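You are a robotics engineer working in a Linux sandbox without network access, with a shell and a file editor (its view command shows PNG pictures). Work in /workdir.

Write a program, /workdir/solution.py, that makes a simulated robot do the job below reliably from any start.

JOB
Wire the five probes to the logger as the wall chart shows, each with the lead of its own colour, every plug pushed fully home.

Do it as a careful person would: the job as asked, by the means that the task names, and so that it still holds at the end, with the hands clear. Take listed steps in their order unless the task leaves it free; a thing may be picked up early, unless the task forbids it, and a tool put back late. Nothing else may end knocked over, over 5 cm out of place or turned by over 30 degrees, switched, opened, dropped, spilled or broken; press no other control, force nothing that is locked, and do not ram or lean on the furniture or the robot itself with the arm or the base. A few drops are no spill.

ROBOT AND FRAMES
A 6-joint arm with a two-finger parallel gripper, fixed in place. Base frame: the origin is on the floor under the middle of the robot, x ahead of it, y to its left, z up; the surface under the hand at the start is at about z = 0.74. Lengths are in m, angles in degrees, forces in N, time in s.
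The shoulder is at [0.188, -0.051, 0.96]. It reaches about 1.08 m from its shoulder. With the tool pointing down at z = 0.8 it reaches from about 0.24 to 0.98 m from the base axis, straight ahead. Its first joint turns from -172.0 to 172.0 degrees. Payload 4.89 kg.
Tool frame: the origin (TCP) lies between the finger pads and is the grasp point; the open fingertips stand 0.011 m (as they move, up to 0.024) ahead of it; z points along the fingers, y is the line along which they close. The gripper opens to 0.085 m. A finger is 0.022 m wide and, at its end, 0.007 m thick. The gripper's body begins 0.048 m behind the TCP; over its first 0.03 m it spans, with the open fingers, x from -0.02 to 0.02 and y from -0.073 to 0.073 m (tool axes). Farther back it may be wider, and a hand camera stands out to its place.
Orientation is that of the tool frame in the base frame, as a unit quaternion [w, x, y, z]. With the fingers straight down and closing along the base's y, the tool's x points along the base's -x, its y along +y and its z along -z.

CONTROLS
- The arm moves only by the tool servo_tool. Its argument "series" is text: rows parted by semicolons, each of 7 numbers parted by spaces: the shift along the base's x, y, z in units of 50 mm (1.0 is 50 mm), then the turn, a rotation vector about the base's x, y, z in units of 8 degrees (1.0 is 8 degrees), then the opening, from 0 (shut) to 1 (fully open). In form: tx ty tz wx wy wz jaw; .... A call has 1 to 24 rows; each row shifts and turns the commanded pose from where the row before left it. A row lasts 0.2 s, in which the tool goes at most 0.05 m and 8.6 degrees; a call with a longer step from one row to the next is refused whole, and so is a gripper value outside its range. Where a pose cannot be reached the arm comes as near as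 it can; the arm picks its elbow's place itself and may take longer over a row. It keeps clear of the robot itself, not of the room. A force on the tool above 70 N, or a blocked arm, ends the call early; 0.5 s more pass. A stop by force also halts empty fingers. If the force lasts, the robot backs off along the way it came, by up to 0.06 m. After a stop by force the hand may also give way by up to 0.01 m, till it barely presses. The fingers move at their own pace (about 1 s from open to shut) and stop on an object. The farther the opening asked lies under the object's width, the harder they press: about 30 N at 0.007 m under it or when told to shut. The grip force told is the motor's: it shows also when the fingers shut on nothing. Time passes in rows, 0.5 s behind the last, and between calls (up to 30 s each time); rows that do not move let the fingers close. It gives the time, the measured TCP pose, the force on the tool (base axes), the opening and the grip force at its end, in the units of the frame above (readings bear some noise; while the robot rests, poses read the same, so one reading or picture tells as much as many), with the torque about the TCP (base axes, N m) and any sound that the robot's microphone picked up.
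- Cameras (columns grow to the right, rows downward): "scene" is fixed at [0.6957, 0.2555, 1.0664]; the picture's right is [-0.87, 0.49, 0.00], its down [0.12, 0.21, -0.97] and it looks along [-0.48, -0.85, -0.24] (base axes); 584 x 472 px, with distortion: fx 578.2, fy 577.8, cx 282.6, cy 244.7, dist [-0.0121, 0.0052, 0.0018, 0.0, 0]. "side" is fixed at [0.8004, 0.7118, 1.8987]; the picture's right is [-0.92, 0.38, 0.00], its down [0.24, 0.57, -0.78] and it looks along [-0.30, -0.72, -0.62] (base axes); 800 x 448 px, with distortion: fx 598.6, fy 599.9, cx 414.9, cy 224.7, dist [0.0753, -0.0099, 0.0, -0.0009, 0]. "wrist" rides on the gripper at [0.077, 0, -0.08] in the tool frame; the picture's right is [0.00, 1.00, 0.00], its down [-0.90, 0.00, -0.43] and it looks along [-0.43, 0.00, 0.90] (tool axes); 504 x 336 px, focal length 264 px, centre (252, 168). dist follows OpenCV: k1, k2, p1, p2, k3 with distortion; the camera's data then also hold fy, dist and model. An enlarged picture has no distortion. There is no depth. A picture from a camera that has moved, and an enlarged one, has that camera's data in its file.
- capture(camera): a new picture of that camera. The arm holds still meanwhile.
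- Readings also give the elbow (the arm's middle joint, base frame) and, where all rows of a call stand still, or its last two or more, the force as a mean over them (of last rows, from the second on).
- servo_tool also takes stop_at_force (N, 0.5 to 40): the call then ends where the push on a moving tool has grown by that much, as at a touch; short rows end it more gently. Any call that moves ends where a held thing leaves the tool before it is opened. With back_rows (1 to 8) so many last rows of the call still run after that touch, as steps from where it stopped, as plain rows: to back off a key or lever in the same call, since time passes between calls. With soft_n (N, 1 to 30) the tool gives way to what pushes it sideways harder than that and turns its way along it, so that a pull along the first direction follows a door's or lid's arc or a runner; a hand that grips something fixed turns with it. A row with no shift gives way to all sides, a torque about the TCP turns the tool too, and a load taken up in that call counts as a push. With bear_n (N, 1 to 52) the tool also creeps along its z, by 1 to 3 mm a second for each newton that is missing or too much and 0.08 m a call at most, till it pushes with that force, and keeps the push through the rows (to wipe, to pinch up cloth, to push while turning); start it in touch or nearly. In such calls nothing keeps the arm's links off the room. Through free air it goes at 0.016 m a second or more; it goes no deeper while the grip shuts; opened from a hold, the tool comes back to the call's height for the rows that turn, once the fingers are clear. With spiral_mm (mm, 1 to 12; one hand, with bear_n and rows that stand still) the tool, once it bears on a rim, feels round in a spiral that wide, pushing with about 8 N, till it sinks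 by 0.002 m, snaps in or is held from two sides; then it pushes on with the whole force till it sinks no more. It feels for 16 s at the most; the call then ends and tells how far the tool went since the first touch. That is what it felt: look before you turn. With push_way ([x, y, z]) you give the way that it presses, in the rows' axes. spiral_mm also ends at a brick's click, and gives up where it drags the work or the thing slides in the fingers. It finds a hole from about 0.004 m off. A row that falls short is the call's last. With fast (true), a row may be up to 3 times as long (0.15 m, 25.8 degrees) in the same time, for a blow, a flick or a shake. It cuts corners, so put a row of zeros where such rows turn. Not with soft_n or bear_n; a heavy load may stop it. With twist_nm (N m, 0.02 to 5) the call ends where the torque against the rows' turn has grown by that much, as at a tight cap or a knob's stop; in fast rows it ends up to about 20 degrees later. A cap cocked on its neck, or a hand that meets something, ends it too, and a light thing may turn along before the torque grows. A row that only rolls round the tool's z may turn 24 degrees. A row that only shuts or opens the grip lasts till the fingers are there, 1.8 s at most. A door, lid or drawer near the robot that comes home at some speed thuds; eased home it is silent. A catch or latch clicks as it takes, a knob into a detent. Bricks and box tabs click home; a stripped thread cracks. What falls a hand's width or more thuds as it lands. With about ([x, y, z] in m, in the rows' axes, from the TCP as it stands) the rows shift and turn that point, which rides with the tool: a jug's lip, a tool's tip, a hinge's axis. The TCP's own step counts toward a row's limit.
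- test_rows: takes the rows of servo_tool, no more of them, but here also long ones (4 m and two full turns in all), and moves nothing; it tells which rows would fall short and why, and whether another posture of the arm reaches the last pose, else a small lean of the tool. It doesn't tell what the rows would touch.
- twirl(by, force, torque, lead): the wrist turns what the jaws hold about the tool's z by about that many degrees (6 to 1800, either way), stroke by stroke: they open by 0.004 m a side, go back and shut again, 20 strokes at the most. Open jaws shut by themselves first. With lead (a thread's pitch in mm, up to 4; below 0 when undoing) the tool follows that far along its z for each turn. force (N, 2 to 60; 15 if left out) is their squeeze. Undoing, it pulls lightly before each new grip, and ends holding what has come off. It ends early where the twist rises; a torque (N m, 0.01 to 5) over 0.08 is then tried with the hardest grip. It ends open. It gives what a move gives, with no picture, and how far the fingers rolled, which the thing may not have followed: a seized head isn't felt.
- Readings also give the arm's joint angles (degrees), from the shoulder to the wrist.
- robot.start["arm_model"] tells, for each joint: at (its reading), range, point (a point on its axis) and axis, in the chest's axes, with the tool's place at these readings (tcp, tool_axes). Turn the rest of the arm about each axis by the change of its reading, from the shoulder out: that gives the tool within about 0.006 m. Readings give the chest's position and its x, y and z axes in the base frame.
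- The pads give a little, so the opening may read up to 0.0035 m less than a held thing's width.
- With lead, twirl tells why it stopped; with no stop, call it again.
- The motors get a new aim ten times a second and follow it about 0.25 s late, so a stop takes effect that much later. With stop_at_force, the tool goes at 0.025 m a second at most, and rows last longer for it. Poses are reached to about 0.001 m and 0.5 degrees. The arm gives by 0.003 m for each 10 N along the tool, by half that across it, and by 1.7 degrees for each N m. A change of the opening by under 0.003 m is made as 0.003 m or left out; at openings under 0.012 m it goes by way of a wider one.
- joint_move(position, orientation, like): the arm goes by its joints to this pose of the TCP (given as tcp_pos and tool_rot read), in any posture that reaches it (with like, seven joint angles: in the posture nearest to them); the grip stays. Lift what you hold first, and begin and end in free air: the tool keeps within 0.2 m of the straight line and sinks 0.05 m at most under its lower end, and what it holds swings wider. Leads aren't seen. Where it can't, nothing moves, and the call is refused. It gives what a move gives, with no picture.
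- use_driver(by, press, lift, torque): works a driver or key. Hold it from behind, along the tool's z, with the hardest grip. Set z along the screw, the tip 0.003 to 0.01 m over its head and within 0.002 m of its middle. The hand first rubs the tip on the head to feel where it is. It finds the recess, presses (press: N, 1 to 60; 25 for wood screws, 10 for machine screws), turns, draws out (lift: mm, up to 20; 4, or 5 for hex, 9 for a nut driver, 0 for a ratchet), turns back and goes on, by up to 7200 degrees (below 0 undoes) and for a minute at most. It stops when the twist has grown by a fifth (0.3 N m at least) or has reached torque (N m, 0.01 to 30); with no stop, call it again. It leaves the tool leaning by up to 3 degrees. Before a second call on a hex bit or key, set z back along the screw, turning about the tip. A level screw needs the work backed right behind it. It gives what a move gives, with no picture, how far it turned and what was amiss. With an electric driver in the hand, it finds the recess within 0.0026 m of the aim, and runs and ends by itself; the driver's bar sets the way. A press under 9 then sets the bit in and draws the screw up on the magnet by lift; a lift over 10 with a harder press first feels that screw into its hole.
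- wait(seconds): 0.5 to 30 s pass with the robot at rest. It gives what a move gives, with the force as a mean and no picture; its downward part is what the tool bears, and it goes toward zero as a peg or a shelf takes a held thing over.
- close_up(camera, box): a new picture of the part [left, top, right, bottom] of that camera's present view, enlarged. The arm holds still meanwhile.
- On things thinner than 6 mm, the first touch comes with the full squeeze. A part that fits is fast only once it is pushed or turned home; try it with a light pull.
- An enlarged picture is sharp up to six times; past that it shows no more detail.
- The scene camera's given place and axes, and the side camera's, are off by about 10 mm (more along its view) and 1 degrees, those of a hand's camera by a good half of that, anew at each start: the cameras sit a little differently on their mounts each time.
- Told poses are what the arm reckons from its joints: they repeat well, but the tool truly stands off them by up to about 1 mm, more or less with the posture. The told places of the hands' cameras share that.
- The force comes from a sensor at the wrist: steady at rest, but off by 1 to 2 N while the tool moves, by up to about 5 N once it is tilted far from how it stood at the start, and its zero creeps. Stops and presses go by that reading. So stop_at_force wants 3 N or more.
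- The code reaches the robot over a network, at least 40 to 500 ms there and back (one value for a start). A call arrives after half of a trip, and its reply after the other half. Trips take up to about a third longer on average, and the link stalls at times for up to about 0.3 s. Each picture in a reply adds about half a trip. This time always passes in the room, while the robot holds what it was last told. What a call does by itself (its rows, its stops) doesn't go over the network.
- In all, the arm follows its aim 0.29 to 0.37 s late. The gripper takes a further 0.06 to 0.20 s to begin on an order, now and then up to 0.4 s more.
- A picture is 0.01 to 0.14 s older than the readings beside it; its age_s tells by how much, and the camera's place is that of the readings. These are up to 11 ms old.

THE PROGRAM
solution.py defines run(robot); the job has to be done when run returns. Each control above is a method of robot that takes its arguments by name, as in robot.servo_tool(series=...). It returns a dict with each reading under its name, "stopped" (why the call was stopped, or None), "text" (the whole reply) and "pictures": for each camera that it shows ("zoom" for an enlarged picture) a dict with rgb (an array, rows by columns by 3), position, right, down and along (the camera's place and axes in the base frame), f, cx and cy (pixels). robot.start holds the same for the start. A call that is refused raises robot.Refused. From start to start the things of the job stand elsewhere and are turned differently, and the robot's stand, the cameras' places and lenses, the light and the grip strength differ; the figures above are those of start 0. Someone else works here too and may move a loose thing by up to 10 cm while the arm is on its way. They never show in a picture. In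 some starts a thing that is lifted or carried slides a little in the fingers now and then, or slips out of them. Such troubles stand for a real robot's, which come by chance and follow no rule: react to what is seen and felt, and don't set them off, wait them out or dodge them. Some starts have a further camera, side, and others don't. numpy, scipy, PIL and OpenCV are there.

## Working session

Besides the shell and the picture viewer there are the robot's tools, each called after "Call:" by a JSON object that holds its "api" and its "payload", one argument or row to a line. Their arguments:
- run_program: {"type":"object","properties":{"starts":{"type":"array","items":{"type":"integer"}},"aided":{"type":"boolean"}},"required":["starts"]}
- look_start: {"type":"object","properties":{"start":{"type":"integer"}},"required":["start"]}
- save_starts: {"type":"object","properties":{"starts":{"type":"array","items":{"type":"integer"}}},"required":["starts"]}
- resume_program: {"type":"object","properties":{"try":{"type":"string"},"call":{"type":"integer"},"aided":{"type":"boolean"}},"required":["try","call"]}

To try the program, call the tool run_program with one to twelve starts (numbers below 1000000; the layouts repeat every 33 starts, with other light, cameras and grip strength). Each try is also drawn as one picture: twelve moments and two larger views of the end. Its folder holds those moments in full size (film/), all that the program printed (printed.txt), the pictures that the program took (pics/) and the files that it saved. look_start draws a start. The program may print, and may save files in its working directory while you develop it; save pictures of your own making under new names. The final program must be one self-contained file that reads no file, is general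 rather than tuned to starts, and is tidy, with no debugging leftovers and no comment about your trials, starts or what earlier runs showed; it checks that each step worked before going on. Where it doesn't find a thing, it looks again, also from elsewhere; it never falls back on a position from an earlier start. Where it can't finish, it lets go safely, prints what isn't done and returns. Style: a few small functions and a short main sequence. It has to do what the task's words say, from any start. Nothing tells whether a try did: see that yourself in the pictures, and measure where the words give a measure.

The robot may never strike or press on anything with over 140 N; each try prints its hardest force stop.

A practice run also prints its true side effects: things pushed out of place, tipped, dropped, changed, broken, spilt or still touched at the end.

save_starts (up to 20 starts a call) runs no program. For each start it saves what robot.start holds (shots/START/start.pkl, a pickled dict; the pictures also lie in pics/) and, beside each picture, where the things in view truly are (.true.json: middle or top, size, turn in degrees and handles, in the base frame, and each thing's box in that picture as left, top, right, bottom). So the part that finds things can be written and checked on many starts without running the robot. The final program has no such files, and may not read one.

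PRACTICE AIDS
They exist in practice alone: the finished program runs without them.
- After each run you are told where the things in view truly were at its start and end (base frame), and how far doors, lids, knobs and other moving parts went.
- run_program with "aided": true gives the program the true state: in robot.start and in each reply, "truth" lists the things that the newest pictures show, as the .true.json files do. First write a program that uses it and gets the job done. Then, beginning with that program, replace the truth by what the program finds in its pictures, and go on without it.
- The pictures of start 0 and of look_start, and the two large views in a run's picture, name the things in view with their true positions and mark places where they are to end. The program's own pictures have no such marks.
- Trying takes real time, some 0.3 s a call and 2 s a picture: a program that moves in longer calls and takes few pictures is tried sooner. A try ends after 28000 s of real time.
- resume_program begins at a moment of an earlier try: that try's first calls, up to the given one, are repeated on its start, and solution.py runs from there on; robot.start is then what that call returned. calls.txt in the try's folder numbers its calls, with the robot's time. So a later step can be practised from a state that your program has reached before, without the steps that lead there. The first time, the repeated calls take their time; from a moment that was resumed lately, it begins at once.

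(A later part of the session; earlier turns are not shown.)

View /workdir/tmp/a.png

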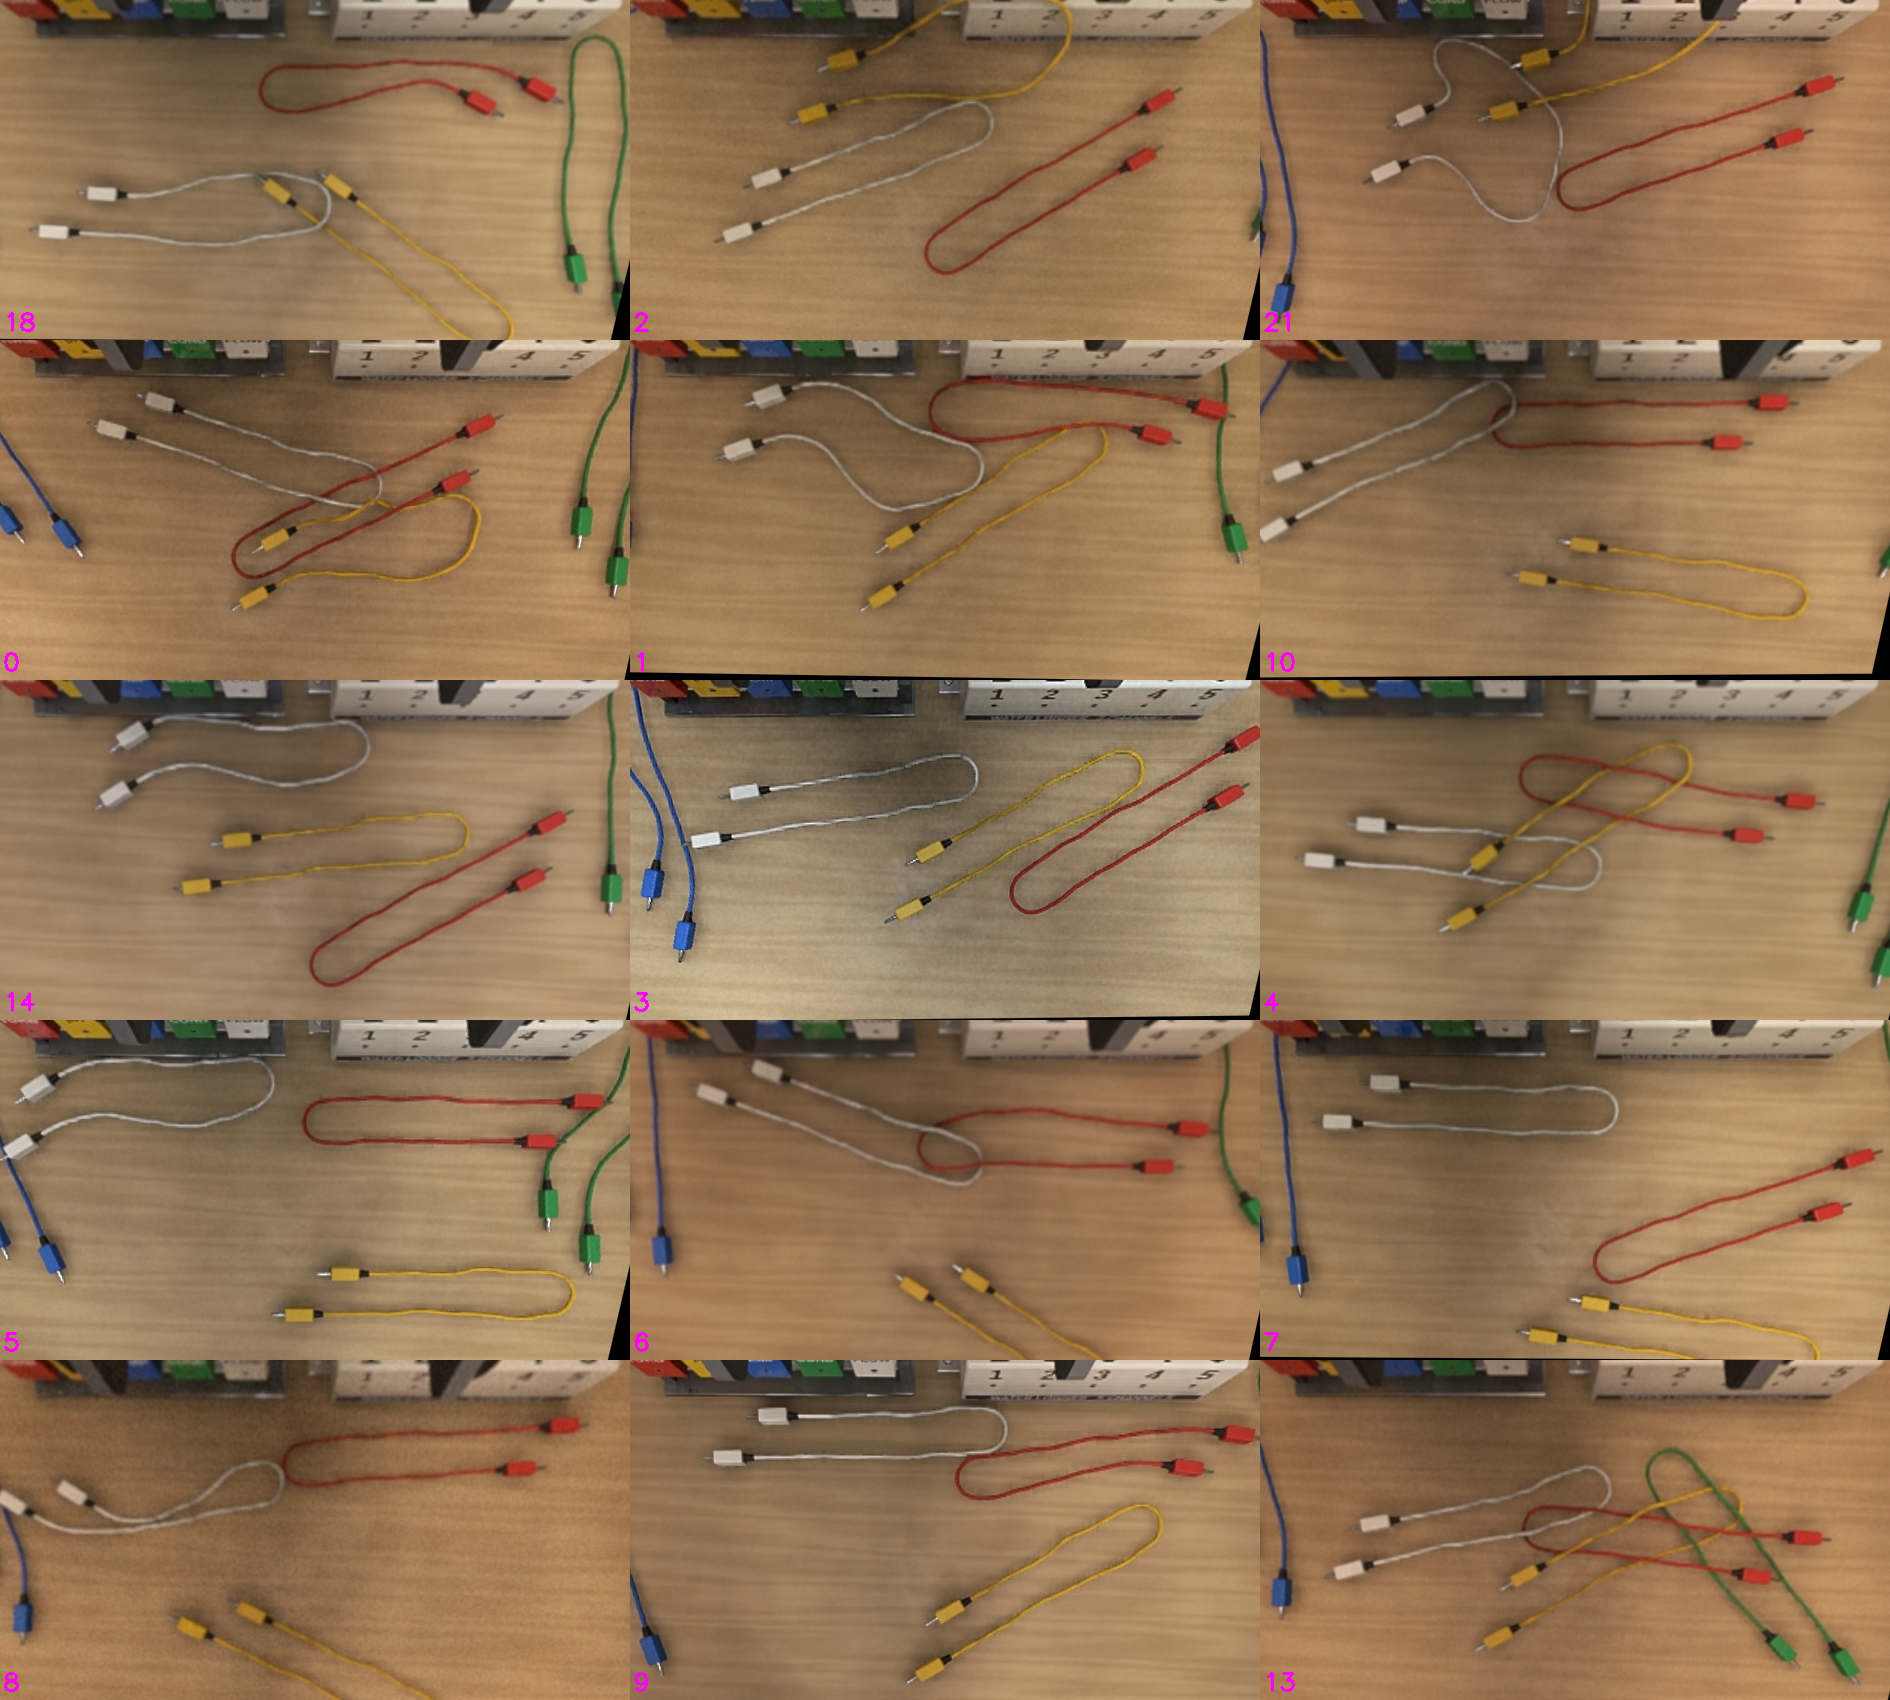

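```bash
cd /workdir && ls && wc -l src/*.py && cat src/a_base.py src/c_arm.py
```

```text
build.sh
dev_dbg.py
lib0.py
pics
runs
shots
solution.py
src
start0
tmp
  110 src/a_base.py
   30 src/b_rough.py
  114 src/c_arm.py
  128 src/d_survey.py
   47 src/e_chart.py
   77 src/f_plugs.py
  184 src/g_handle.py
  110 src/h_work.py
  800 total
"""Wire the five probes to the logger as the wall chart shows."""
import itertools
from collections import namedtuple
from types import SimpleNamespace

import cv2
import numpy as np
from scipy import ndimage
from scipy.optimize import least_squares, linear_sum_assignment
from scipy.spatial import ConvexHull
from scipy.spatial.transform import Rotation

UP = np.array([0.0, 0.0, 1.0])
TABLE = 0.74
PITCH = 0.046
PROBE_HOLE, PORT_HOLE = 0.061, 0.034
WALL, FRONT, LEFT, RIGHT = 0.14, -0.31, -0.33, 0.6
BODY, LENGTH, PIN = 0.013, 0.028, 0.014
TRAVEL = 0.13
FINGERTIP, OPENING, WIDE = 0.0235, 0.024, 0.085
STILL = (np.zeros(3), np.zeros(3))
WRIST_OFFSET = 0.127
CAMERA, CAMERA_TILT = np.array([0.077, 0, -0.08]), 25.5
COLOURS = ("red", "yellow", "blue", "green", "white")
CHROMA = {"red": (1.25, -0.2), "yellow": (0.3, -1.45), "blue": (-0.6, 0.55), "green": (-0.7, -0.6)}
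ON_WOOD = {"red": (0.45, 0.15), "yellow": (0.03, -0.43), "blue": (-0.45, 0.68), "green": (-0.55, -0.12), "white": (-0.14, 0.2)}
DIGITS = {1: (0, 2, 5, 0, 5, 10, 0, 10, 10, 10),
          2: (0, 2, 3, 0, 7, 0, 10, 2, 9, 4, 2, 7, 0, 10, 10, 10),
          3: (0, 2, 3, 0, 7, 0, 9, 2, 8, 4, 4, 5, 8, 5, 10, 8, 7, 10, 3, 10, 0, 8),
          4: (7, 10, 7, 0, 6, 0, 0, 7, 0, 8, 10, 8),
          5: (9, 0, 1, 0, 1, 5, 6, 4, 10, 6, 9, 9, 5, 10, 0, 8)}


class Failure(Exception):
    """A step could not be done."""


def unit(v):
    return np.asarray(v, float) / np.linalg.norm(v)


def way(heading):
    return np.array([np.cos(np.radians(heading)), np.sin(np.radians(heading)), 0.0])


def heading_of(v):
    return np.degrees(np.arctan2(v[1], v[0]))


def level(point, height):
    return np.append(point[:2], TABLE + height)


def wrap(angle):
    return (angle + 180) % 360 - 180


class View:
    """A picture with its camera; mount corrects the camera's told place and axes."""

    def __init__(self, picture, mount=np.zeros(6)):
        self.picture, self.rgb, self.f = picture, picture["rgb"], picture["f"]
        self.focal = np.array([self.f, picture.get("fy", self.f)])
        self.centre = np.array([picture["cx"], picture["cy"]])
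        told = np.column_stack([picture[k] for k in ("right", "down", "along")])
        self.eye = np.asarray(picture["position"]) + told @ mount[:3]
        self.axes = told @ Rotation.from_rotvec(mount[3:]).as_matrix()

    def project(self, points):
        q = (points - self.eye) @ self.axes
        xy = q[..., :2] / np.maximum(q[..., 2:], 1e-4)
        k1, k2 = self.picture.get("dist", (0, 0))[:2]
        if k1 or k2:
            r2 = np.minimum((xy ** 2).sum(-1, keepdims=True), 1.5)
            xy = xy * (1 + k1 * r2 + k2 * r2 ** 2)
        return xy * self.focal + self.centre

    def meet(self, pixels, point, normal):
        """Where the rays through these pixels meet a plane."""
        xy = (pixels - self.centre) / self.focal
        rays = np.concatenate([xy, np.ones_like(xy[..., :1])], -1) @ self.axes.T
        return self.eye + rays * ((point - self.eye) @ normal / (rays @ normal))[..., None]

    def sample(self, points, image=None, border=0):
        uv = np.clip(self.project(points) - 0.5, -9, 9999).astype(np.float32)
        image = self.rgb if image is None else image
        return cv2.remap(image, uv[..., 0], uv[..., 1], cv2.INTER_LINEAR, borderValue=border)


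def grid(origin, across, down, us, vs):
    return origin + np.asarray(us)[None, :, None] * across + np.asarray(vs)[:, None, None] * down


def chroma(rgb, blur=0.7):
    logs = np.log(cv2.GaussianBlur(rgb.astype(np.float32), (0, 0), blur) + 8)
    return np.dstack([logs[..., 0] - logs[..., 1], logs[..., 2] - logs[..., 1]])


def ramp(values, zero, one):
    return np.clip((values - zero) / (one - zero), 0, 1).astype(np.float32)


def toward(ab, tint):
    """How far each chroma lies along tint, less a charge for lying beside it."""
    along, off = np.moveaxis(ab @ np.array([[tint[0], -tint[1]], [tint[1], tint[0]]]), -1, 0) / np.dot(tint, tint)
    return along - 1.2 * np.abs(off)


def colour_share(ab, colour, ground=(0.22, -0.3)):
    return ramp(toward(ab - ground, np.subtract(CHROMA[colour], ground)), 0.2, 0.5)


def attitude(heading, tilt=0.0):
    """Tool axes with the camera looking along heading; tilt swings the fingers forward from straight down."""
    return Rotation.from_euler("ZY", [heading, 180 - tilt], degrees=True).as_matrix()


class Arm:
    """Straight moves of a tool that is described by its place, heading and tilt."""

    def __init__(self, robot):
        self.robot, self.opening, self.mount = robot, WIDE, np.zeros(6)
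        self.model, self.chest = robot.start["arm_model"], np.array(robot.start["chest position"])
        self.hub = self.chest + self.model["point"][0]
        self.note(robot.start)

    def note(self, reply):
        w, x, y, z = reply["tool_rot"]
        self.reply, self.at, self.axes = reply, np.array(reply["tcp_pos"]), Rotation.from_quat([x, y, z, w]).as_matrix()
        self.force, self.width, self.joints = np.array(reply["wrist_force"]), reply["grip_width"], reply["joint angles"]
        self.heading = heading_of(self.axes[:, 1]) - 90
        self.tilt = np.degrees(np.arctan2(self.axes[:, 2] @ way(self.heading), -self.axes[2, 2]))
        return reply

    def series(self, steps):
        return "; ".join(" ".join(f"{v:.4f}" for v in (*np.divide(shift, 0.05), *np.degrees(turn) / 8, self.opening / WIDE))
                         for shift, turn in steps)

    def rows(self, steps, **options):
        """Runs (shift, turn) steps; returns why they were stopped, if they were."""
        for i in range(0, len(steps), 24):
            if self.note(self.robot.servo_tool(series=self.series(steps[i:i + 24]), **options))["stopped"]:
                break
        return self.reply["stopped"]

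    def base_angle(self, at):
        """The first joint's angle with the tool pointing down at that place."""
        v = at - self.hub
        return heading_of(v) - np.degrees(np.arcsin(min(1, WRIST_OFFSET / np.hypot(*v[:2]))))

    def unwound(self, at, heading, limit=180):
        """A heading as the last joint counts it at that place, kept within the joint's limit."""
        return self.base_angle(at) - np.clip(wrap(self.base_angle(at) - heading), -limit, limit)

    def steps(self, to, heading, tilt, step=0.04, spin=7.5):
        """The steps to a pose, turning the way round that the last joint allows."""
        turn = 0 if heading is None else wrap(heading - self.heading)
        roll = self.joints[-1] + wrap(self.base_angle(to) - self.base_angle(self.at)) - turn
        turn += roll - np.clip(roll, -174, 174) if heading is None else 360 * round(roll / 360)
        count = int(np.ceil(max(np.linalg.norm(to - self.at) / step, np.hypot(turn, tilt - self.tilt) / spin, 1)))
        poses = [attitude(self.heading + turn * k / count, self.tilt + (tilt - self.tilt) * k / count) for k in range(1, count + 1)]
        return [((to - self.at) / count, Rotation.from_matrix(b @ a.T).as_rotvec()) for a, b in zip([self.axes] + poses, poses)]

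    def move(self, to, heading=None, tilt=None, step=0.04, **options):
        """Moves to a pose and tells whether it got there."""
        stopped = self.rows(self.steps(to, heading, self.tilt if tilt is None else tilt, step), **options)
        if stopped or np.linalg.norm(to - self.at) > 0.005:
            dbg('   !move', round(self.reply['time_s']), stopped and stopped[:70], self.at - to, self.force)
        return not stopped and np.linalg.norm(to - self.at) < 0.005

    def creep(self, to, heading=None, tilt=None, step=0.02, force=8):
        """A slow move that ends at a touch."""
        return self.move(to, heading, tilt, step, stop_at_force=force)

    def rise(self):
        if self.at[2] < TABLE + TRAVEL - 0.005:
            self.move(level(self.at, TRAVEL))

    def reaches(self, to, heading, tilt):
        return "would fall short" not in self.robot.test_rows(series=self.series(self.steps(to, heading, tilt, 0.15, 25)))

    def settle(self, to, heading, tilt):
        """Moves to a pose and takes out what the move leaves over."""
        for _ in range(3):
            if not self.creep(to, heading, tilt, 0.005) or np.linalg.norm(to - self.at) < 0.0004:
                break
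        return np.linalg.norm(to - self.at) < 0.003

    def grip(self, opening):
        self.opening = opening
        self.rows([STILL])

    def look(self, box=None):
        if box is None:
            return View(self.robot.capture(camera="wrist")["pictures"]["wrist"], self.mount)
        return View(self.robot.close_up(camera="wrist", box=box)["pictures"]["zoom"], self.mount)

    def aim(self, target, heading, tilt, distance, below=0.0):
        """Puts the camera so that it sees target from that distance, `below` degrees under its picture's middle."""
        sight = np.radians(tilt + CAMERA_TILT + below)
        eye = target - distance * (np.sin(sight) * way(heading) - np.cos(sight) * UP)
        return self.move(eye - attitude(heading, tilt) @ CAMERA, heading, tilt)

    def pose_of(self, joints):
        at, axes = np.array(self.model["tcp"]), Rotation.from_matrix(np.transpose(self.model["tool_axes"]))
        for angle, zero, point, axis in reversed(list(zip(joints, *(self.model[k] for k in ("at", "point", "axis"))))):
            turn = Rotation.from_rotvec(np.radians(angle - zero) * np.array(axis))
            at, axes = point + turn.apply(at - point), turn * axes
        return self.chest + at, axes

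    def unfold(self):
        """Brings an arm that reaches backward over its shoulder to the front, round the outside of the mast."""
        if (self.at - self.hub) @ way(self.joints[0]) > 0:
            return
        self.opening = 0.0
        route = [(self.joints[0], -90, 75, -15, 0), (-5, -90, 75, -15, 0), (-5, -55, 60, 5, 0), (-5, -30, 65, 35, 0),
                 (-5, -15, 90, 75, 0), (-60, -15, 105, 90, 0)]
        for base, lift, elbow, pitch, roll in route:
            start, goal = np.array(self.joints), np.array([base, lift, 0, elbow, pitch, 90, roll])
            poses = [self.pose_of(joints) for joints in np.linspace(start, goal, int(np.abs(goal - start).max() / 2.5) + 2)]
            stopped = self.rows([(b - a, (turn_b * turn_a.inv()).as_rotvec()) for (a, turn_a), (b, turn_b) in zip(poses, poses[1:])], stop_at_force=20)
            if stopped or np.abs(goal - self.joints).max() > 15:
                raise Failure("the arm could not be unfolded")
        self.opening = WIDE
```

```bash
cd /workdir && cat src/f_plugs.py src/g_handle.py src/h_work.py
```

```text
Plug = namedtuple("Plug", "colour at heading score covered")


def bare_wood(flat, res):
    """The table as it would look with nothing on it."""
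    coarse = cv2.medianBlur(cv2.resize(flat, None, fx=res / 0.003, fy=res / 0.003, interpolation=cv2.INTER_AREA), 21)
    ab = chroma(coarse)
    warmth = ab[..., 0] - ab[..., 1]
    usual = np.median(ab[warmth >= np.percentile(warmth, 30)], 0)
    other = (np.linalg.norm(ab - usual, axis=2) > 0.17) | (coarse.max(2) < 0.35 * np.median(coarse.max(2)))
    nearest = ndimage.distance_transform_edt(ndimage.binary_dilation(other, iterations=2), return_distances=False, return_indices=True)
    return cv2.resize(coarse[tuple(nearest)], flat.shape[1::-1])


class Plan:
    """A picture laid flat on the table, as maps of the leads' colours, of black and of all that is not wood."""

    def __init__(self, view, bench, rights, aheads, res):
        self.view, self.bench, self.res, self.corner = view, bench, res, np.array([rights[0], aheads[0]])
        self.ground = grid(bench.place(0, 0, BODY / 2), bench.right, bench.ahead, np.arange(*rights, res), np.arange(*aheads, res))
        flat = view.sample(self.ground)
        seen = view.sample(self.ground, np.ones(view.rgb.shape[:2], np.float32)) > 0.99
        flat[~seen] = np.median(flat[seen], 0) if seen.any() else 0
        wood = bare_wood(flat, res)
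        ab, light = chroma(flat) - chroma(wood), np.log((flat + 8.0) / (wood + 8.0))
        self.black = ramp((flat.max(2) + 8.0) / (wood.max(2) + 8.0), 0.65, 0.4)
        self.colours = {c: ramp(toward(ab, tint), 0.35, 0.75) for c, tint in ON_WOOD.items()}
        self.colours["blue"] *= 1 - self.black
        self.colours["white"] = ramp(np.linalg.norm(ab - ON_WOOD["white"], axis=2), 0.22, 0.12) * ramp(light[..., 2], 0.15, 0.45)
        self.cables = np.max(list(self.colours.values()), 0)

    def mean(self, image, poses, *boxes):
        """Means of image over boxes (back, front, left, right) in the frames of poses (right, ahead, angle)."""
        spots = np.concatenate([np.mgrid[a:b:round((b - a) / 0.0015) * 1j + 1j, c:d:round((d - c) / 0.0015) * 1j + 1j].reshape(2, -1)
                                for a, b, c, d in boxes], 1)
        at = (poses[:, :1] + 1j * poses[:, 1:2] + np.exp(1j * poses[:, 2:]) * (spots[0] + 1j * spots[1]) - complex(*self.corner)) / self.res
        return cv2.remap(image, at.real.astype(np.float32), at.imag.astype(np.float32), cv2.INTER_LINEAR).mean(1)

    def likeness(self, colour, poses):
        """How much there is of a coloured body with bare flanks and a black boot behind it."""
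        share = self.colours[colour]
        body = self.mean(share, poses, (-0.0135, 0.0135, -0.006, 0.006))
        flanks = self.mean(share, poses, (-0.014, 0.014, 0.0075, 0.0105), (-0.014, 0.014, -0.0105, -0.0075),
                           (0.015, 0.021, -0.006, 0.006), (-0.021, -0.015, -0.006, 0.006))
        boot = self.mean(self.black, poses, (-0.022, -0.016, -0.002, 0.002))
        bare = 1 - self.mean(self.black, poses, (-0.024, -0.017, 0.007, 0.01), (-0.024, -0.017, -0.01, -0.007))
        return (body - 0.8 * flanks) * (0.4 + 0.6 * boot * (0.5 + 0.5 * bare))

    def fit(self, colour, spot):
        """The plug that best explains the maps around spot."""
        offsets = np.mgrid[-0.009:0.009:7j, -0.009:0.009:7j, 0:2 * np.pi:37j].reshape(3, -1).T
        pose = np.append(spot, 0)
        for scale in (1, 0.4, 0.15, 0.06):
            scores = self.likeness(colour, pose + offsets)
            pose = (pose + offsets)[np.argsort(-scores)[:3 if scale < 1 else 1]].mean(0)
            offsets = np.mgrid[-0.003:0.003:7j, -0.003:0.003:7j, -0.2:0.2:9j].reshape(3, -1).T * scale
        covered = min(self.mean(self.cables, pose[None], (-0.018, 0.02, side - 0.002, side + 0.002))[0] for side in (-0.012, 0.012))
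        return Plug(colour, self.bench.place(*pose[:2], BODY / 2), wrap(np.degrees(pose[2]) + self.bench.heading - 90), scores.max(), covered)

    def plugs(self, colour):
        solid = cv2.GaussianBlur(self.colours[colour], (0, 0), 0.004 / self.res)
        wide = cv2.GaussianBlur(self.colours[colour], (0, 0), 0.012 / self.res)
        blobs = solid - wide
        peaks = np.argwhere((blobs == ndimage.maximum_filter(blobs, round(0.015 / self.res))) & (blobs > 0.27))
        spots = [self.corner + peak[::-1] * self.res for peak in peaks if not self.bench.hides(self.ground[tuple(peak)], self.view.eye)]
        return distinct([plug for plug in (self.fit(colour, spot) for spot in spots) if plug.score > 0.36])


def distinct(plugs):
    """The best of each group of finds that are the same plug, best first."""
    kept = []
    for plug in sorted(plugs, key=lambda p: -p.score):
        if all(np.linalg.norm(plug.at - other.at) > 0.014 for other in kept):
            kept.append(plug)
    return kept


Socket = namedtuple("Socket", "colour name at")
Grasp = namedtuple("Grasp", "at heading tilt opening width")
SIDE_GRIPS, END_GRIPS = [(0, 0), (0, 10), (0, 20), (0, 30)], [(-90, 25), (90, 25)]


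def grasp_of(arm, plug, turn, tilt):
    """A grasp of the plug's body by its sides or, turned, by its ends."""
    heading = arm.unwound(plug.at, plug.heading + turn, 172)
    fingers = attitude(heading, tilt)[:, 2]
    if turn:
        return Grasp(plug.at - (FINGERTIP + 0.0045) * fingers, heading, tilt, 0.04, LENGTH)
    tips = plug.at + (tilt / 7000 - 0.002) * way(heading) + (0.008 * np.sin(np.radians(tilt)) - 0.002) * UP
    return Grasp(tips - FINGERTIP * fingers, heading, tilt, OPENING, BODY)


def has_room(bench, grasp, back=0.0):
    """Whether the hand and its camera can come down to a grasp, or to a place that far behind it."""
    outline = [(0, 0.011, 0.007), (0.018, 0.011, 0.01), (0.035, 0.011, 0.014), (0.043, 0.02, 0.028), (0.055, 0.02, 0.036),
               (0.07, 0.02, 0.043), (0.08, 0.02, 0.049), (0.09, 0.02, 0.054)]
    hand = [(x * wide, y * (span + grasp.opening / 2), FINGERTIP - up)
            for up, wide, span in outline for x in (-1, 0, 1) for y in np.linspace(-1, 1, 9)]
    hand += list(CAMERA + list(itertools.product((-0.018, 0.018), repeat=3)))
    hand = grasp.at - back * way(grasp.heading) + hand @ attitude(grasp.heading, grasp.tilt).T
    return all(bench.gap(hand + up * UP) > 0.004 for up in (0, 0.02, 0.04, 0.06))


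def possible(arm, bench, grasp):
    return has_room(bench, grasp) and all(arm.reaches(at, grasp.heading, grasp.tilt) for at in (grasp.at, level(grasp.at, TRAVEL)))


def hover(arm, bench, grasp, point):
    """Goes above a grasp and gives the plan of the table round point."""
    arm.rise()
    arm.opening = grasp.opening
    arm.move(level(grasp.at, TRAVEL), grasp.heading, grasp.tilt)
    right, ahead, _ = bench.local(point)
    return Plan(arm.look(), bench, (right - 0.09, right + 0.09), (ahead - 0.09, ahead + 0.09), 0.0005)


def take(arm, grasp, sweep=False):
    """Comes down and grips; with sweep the fingers first push a crossing cable off toward the pin."""
    along = way(grasp.heading) * sweep
    start = grasp.at - 0.028 * along
    arm.move(level(start, max(arm.at[2] - TABLE, 0.1)), grasp.heading, grasp.tilt)
    if all(arm.creep(to) for to in [start + 0.012 * UP] + [start, grasp.at + 0.006 * along] * sweep):
        arm.settle(grasp.at, grasp.heading, grasp.tilt)
    if np.linalg.norm(arm.at - grasp.at) < 0.003:
        arm.grip(0)
        dbg('  grip', round(arm.reply['time_s']), 'sweep' * sweep, arm.width, arm.force)
        if abs(arm.width - grasp.width) < 0.0015:
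            return True
    let_go(arm, grasp.opening)
    return False


def let_go(arm, opening):
    arm.grip(opening)
    arm.creep(arm.at + 0.02 * UP, force=15)
    arm.rise()


def pick(arm, bench, plug, grips, sweep):
    """Takes a plug off the table; gives the plug as last seen and the grasp, or None."""
    grip = next((g for g in grips if possible(arm, bench, grasp_of(arm, plug, *g))), None)
    dbg('  style', grip)
    if not grip:
        return None
    seen = hover(arm, bench, grasp_of(arm, plug, *grip), plug.at).plugs(plug.colour)
    dbg('  closer', [show(bench, p) for p in seen])
    plug = next((p for p in seen if np.linalg.norm(p.at - plug.at) < 0.02 and abs(wrap(p.heading - plug.heading)) < 30), None)
    if not plug:
        return None
    grasp = grasp_of(arm, plug, *grip)
    sweep = bool((sweep or plug.covered > 0.03) and grasp.width == BODY and has_room(bench, grasp, 0.028) and has_room(bench, grasp, -0.006))
    if not has_room(bench, grasp) or not take(arm, grasp, sweep):
        return None
    tip = arm.axes.T @ (plug.at + (LENGTH / 2 + PIN) * way(arm.heading) - arm.at) * [1, 0, 1]
    if sweep:
        arm.creep(arm.at + 0.002 * UP - 0.02 * way(arm.heading))
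    return grasp, tip


def set_down(arm, bench, plans, plug, grasp):
    """Lays the held plug on the nearest bare part of the table where there is room to take it again."""
    here, angle = bench.local(arm.at + plug.at - grasp.at)[:2], np.radians(arm.heading + plug.heading - grasp.heading - bench.heading + 90)
    spots = []
    for plan in plans:
        poses = np.mgrid[plan.corner[0] + 0.07:plan.corner[0] + 0.38:0.015, -0.22:-0.11:0.015, angle:angle:1j].reshape(3, -1).T
        litter = plan.mean(plan.cables, poses, (-0.035, 0.035, -0.028, 0.028), (-0.08, 0.03, -0.008, 0.008))
        spots += [(np.linalg.norm(pose[:2] - here) + 3 * share, *pose[:2]) for pose, share in zip(poses, litter) if -0.22 < pose[0] < 0.45]
    offset = Rotation.from_euler("z", arm.heading - grasp.heading, degrees=True).apply(grasp.at - plug.at)
    places = [bench.place(right, ahead, BODY / 2 + 0.001) + offset for _, right, ahead in sorted(spots)[:40:2]]
    place = next((at for at in places if arm.reaches(at, None, grasp.tilt)), places[0])
    dbg('  set down', bench.local(place - offset))
    if arm.creep(arm.at + (place - arm.at) * [0.25, 0.25, 0] + max(0, place[2] + 0.03 - arm.at[2]) * UP, force=6):
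        arm.creep(place + 0.03 * UP, tilt=grasp.tilt, force=6)
    arm.creep(np.append(arm.at[:2], place[2]), step=0.005, force=6)
    let_go(arm, grasp.opening)


def carry(arm, bench, grasp, before):
    """Brings the held plug round the devices to a place before its socket; False if it snags or slips out."""
    above = level(before - 0.035 * bench.ahead, 0.11)
    right, ahead, _ = bench.local(0.75 * arm.at + 0.25 * above)
    clear = bench.place(right, np.clip(ahead, -0.15, -0.09), 0.11)
    for to, heading in ((arm.at + 0.03 * UP, None), (clear, None), (above, bench.heading), (before, bench.heading)):
        if not arm.creep(to, heading, grasp.tilt, force=6) or abs(arm.width - BODY) > 0.0015:
            return False
    return True


def push_home(arm, bench, left):
    """Pushes the held plug on, harder the second time, until it snaps in."""
    goal = arm.at + left * bench.ahead
    for force in (30, 40):
        arm.creep(arm.at + ((goal - arm.at) @ bench.ahead + 0.0006 * force) * bench.ahead, step=0.0015, force=force)
        snapped = "snap" in arm.reply.get("heard", "")
        dbg('  push', snapped, bench.axes @ (arm.at - goal) * 1000, bench.axes @ arm.force, round(arm.tilt, 1))
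        for _ in range(4):
            if arm.force @ bench.ahead < -6:
                arm.move(arm.at - 0.003 * bench.ahead)
        if snapped:
            break


def insert(arm, bench, grasp, tip, socket):
    """Carries the held plug to its socket, feels for the hole and pushes; False if the pin did not go in."""
    mouth = socket.at - attitude(bench.heading, grasp.tilt) @ tip
    dev_look(arm, 'held')
    if not carry(arm, bench, grasp, mouth - 0.008 * bench.ahead):
        return False
    dev_look(arm, 'before')
    arm.settle(mouth - 0.004 * bench.ahead, bench.heading, grasp.tilt)
    t = arm.reply['time_s']
    arm.rows([STILL] * 3, bear_n=12, spiral_mm=6, push_way=bench.ahead.tolist())
    depth = (arm.at + arm.axes @ tip - socket.at) @ bench.ahead
    dbg('  spiral', round(arm.reply['time_s'] - t, 1), bench.axes @ (arm.at + arm.axes @ tip - socket.at) * 1000, (arm.reply['stopped'] or '')[17:60], arm.reply.get('heard'))
    if depth < 0.005 or abs(arm.width - BODY) > 0.0015:
        arm.creep(arm.at - 0.025 * bench.ahead, step=0.005, force=20)
        return False
    push_home(arm, bench, PIN - depth)
    let_go(arm, OPENING)
    return True


def stands_out(view, bench, socket, res=0.0002):
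    """How far a socket's plug stands out from home, by where its black boot begins; None if none is seen."""
    outs = np.arange(-0.009, 0.02, res)
    strip = view.sample(grid(socket.at + 0.004 * UP - LENGTH * bench.ahead, bench.right, -bench.ahead, (-0.001, 0, 0.001), outs))
    light = np.log(strip.max(2).mean(1) + 8)
    drop = np.convolve(light, np.repeat((-0.04, 0.04), 25), "valid")
    dbg('  out', socket.name, round(outs[25 + drop.argmax()] * 1000, 1), round(drop.max(), 2))
    return outs[25 + drop.argmax()] if drop.max() > 0.4 else None


def inspect(arm, bench):
    """The filled sockets whose plugs are not seen fully home, with how far they stand out."""
    doubtful = {}
    for row in (bench.probes, bench.ports):
        arm.rise()
        arm.opening = WIDE
        arm.aim(row[2] - LENGTH * bench.ahead, bench.heading, -15, 0.24)
        view = arm.look([126, 84, 378, 252])
        for socket in bench.filled:
            if np.linalg.norm(socket.at - row[2]) < 2.5 * PITCH:
                out = stands_out(view, bench, socket)
                if out is None or abs(out) > 0.0015:
                    doubtful[socket.name] = out or 0.0
    return doubtful


def reseat(arm, bench, socket, out):
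    """Takes hold of a plug in its socket and pushes it again; False if there is none."""
    plug = Plug(socket.colour, socket.at - (LENGTH / 2 + max(out, 0)) * bench.ahead, bench.heading, 1, 0)
    grasp = grasp_of(arm, plug, 0, 0)
    arm.opening = OPENING
    arm.move(level(grasp.at, TRAVEL), bench.heading, 0)
    if not take(arm, grasp):
        return False
    push_home(arm, bench, out)
    let_go(arm, OPENING)
    return True


def scan(arm, bench, colours, shift):
    """Plans of the whole table and the loose plugs of these colours; shift picks other viewpoints."""
    arm.rise()
    arm.opening = WIDE
    aside, ahead = ((0, -0.125), (-0.07, -0.07), (0.05, -0.17))[shift % 3]
    stops, plans = [-0.17 + aside, 0.13 + aside, 0.43 + aside], []
    for across in stops if bench.local(arm.at)[0] < stops[1] else stops[::-1]:
        arm.move(bench.place(across, ahead, 0.3), bench.heading, -12)
        plans.append(Plan(arm.look(), bench, (across - 0.22, across + 0.22), (FRONT - 0.03, WALL - 0.02), 0.001))
    found = {c: distinct([plug for plan in plans for plug in plan.plugs(c) if c != "white" or margin(bench, plug) > 0.01]) for c in set(colours)}
    return plans, [plug for colour in found for plug in found[colour][:colours.count(colour)]]


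def margin(bench, plug):
    """How far a plug lies from the edges of the free part of the table."""
    right, ahead, _ = bench.local(plug.at)
    return min(ahead - FRONT, right - LEFT, RIGHT - right)


def socket_for(arm, plug, twin, sockets):
    """The socket, of the lead's probe and port, with which the lead ends up without a loop."""
    if twin is None:
        return min(sockets, key=lambda s: np.linalg.norm(s.at - plug.at))
    side = np.sign((twin.at - plug.at) @ (way(plug.heading - 90) + way(twin.heading - 90)))
    winding = 180 * side + wrap(twin.heading - plug.heading) + arm.unwound(plug.at, plug.heading) - arm.unwound(twin.at, twin.heading)
    return sockets[0] if winding > 0 else sockets[-1]


def cover(bench, sockets, plugs):
    """How many of these plugs the lead between two sockets would come to lie on."""
    a, b = (s.at - 0.04 * bench.ahead for s in sockets)
    bight = (a + b) / 2 - np.sqrt(max(0.22 ** 2 - np.sum((a - b) ** 2) / 4, 0)) * bench.ahead
    course = np.concatenate([np.linspace(a, bight, 20), np.linspace(bight, b, 20)])
    return sum(ramp(np.linalg.norm((course - p.at)[:, :2], axis=1).min(), 0.08, 0.03) for p in plugs)


def choose(arm, bench, plugs, empty, failures):
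    """The plug to take next and its socket; no socket for one that must first be moved to where there is room."""
    options = []
    for plug in plugs:
        sockets = [s for s in empty if s.colour == plug.colour]
        twin = next((p for p in plugs if p.colour == plug.colour and p is not plug), None)
        socket, cost = socket_for(arm, plug, twin, sockets), 1.5 * failures[plug.colour] + 4 * (plug.score < 0.5)
        if not has_room(bench, grasp_of(arm, plug, 0, 0)):
            socket, cost = None, cost - 2
        elif len(sockets) == 2:
            cost += 1 + 0.5 * cover(bench, sockets, [p for p in plugs if p.colour != plug.colour]) + abs(bench.local(plug.at)[0] - 0.1)
            if twin:
                cost += max(0, np.linalg.norm(twin.at - socket.at) - 0.35) + 3 * max(0, 0.1 - min(margin(bench, twin), bench.gap(twin.at) - 0.02))
                cost -= 3 * max(0, 0.1 - min(margin(bench, plug), bench.gap(plug.at) - 0.02))
        options.append((cost, plug, socket))
    return min(options, key=lambda option: option[0])[1:]


def wire_one(arm, bench, empty, failures):
    """Looks the table over and plugs in, or at least frees, one plug."""
    plans, plugs = scan(arm, bench, [s.colour for s in empty], sum(failures.values()))
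    dbg('SCAN', round(arm.reply['time_s']), [show(bench, p) for p in plugs])
    if not plugs:
        failures[empty[0].colour] += 1
        return
    plug, socket = choose(arm, bench, plugs, empty, failures)
    dbg('PICK', show(bench, plug), '->', socket and socket.name)
    tries = failures[plug.colour]
    held = pick(arm, bench, plug, END_GRIPS + SIDE_GRIPS if tries % 3 == 2 else SIDE_GRIPS + END_GRIPS, tries % 3 == 1)
    failures[plug.colour] += 1
    if not held:
        return
    grasp, tip = held
    if socket and grasp.width == BODY and insert(arm, bench, grasp, tip, socket):
        bench.filled.append(socket)
        failures[plug.colour] = 0
    elif arm.width > BODY / 2:
        set_down(arm, bench, plans, plug, grasp)
        failures[plug.colour] -= not socket
    else:
        let_go(arm, OPENING)


def wire_all(arm, bench, sockets):
    """Fills the sockets and checks them; gives the names of those that are not right."""
    failures, pushed = dict.fromkeys(COLOURS, 0), []
    for _ in range(26):
        empty = [s for s in sockets if s.name not in [f.name for f in bench.filled]]
        if empty:
            wire_one(arm, bench, empty, failures)
            continue
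        doubtful = inspect(arm, bench)
        again = [s for s in sockets if s.name in doubtful and pushed.count(s.name) < 2]
        if not again:
            return list(doubtful)
        for socket in again:
            pushed.append(socket.name)
            if not reseat(arm, bench, socket, doubtful[socket.name]):
                bench.filled = [s for s in bench.filled if s is not socket]
    return [s.name for s in empty] + list(inspect(arm, bench))


def run(robot):
    arm = Arm(robot)
    arm.unfold()
    bench = survey(arm)
    dev_bench(arm, bench)
    ports = read_chart(arm, bench)
    sockets = [Socket(c, f"the {c} probe", at) for c, at in zip(COLOURS, bench.probes)]
    sockets += [Socket(c, f"port {n}", bench.ports[n - 1]) for c, n in ports.items()]
    undone = wire_all(arm, bench, sockets)
    print("Not done: " + ", ".join(undone) if undone else "All ten plugs are home.")
```

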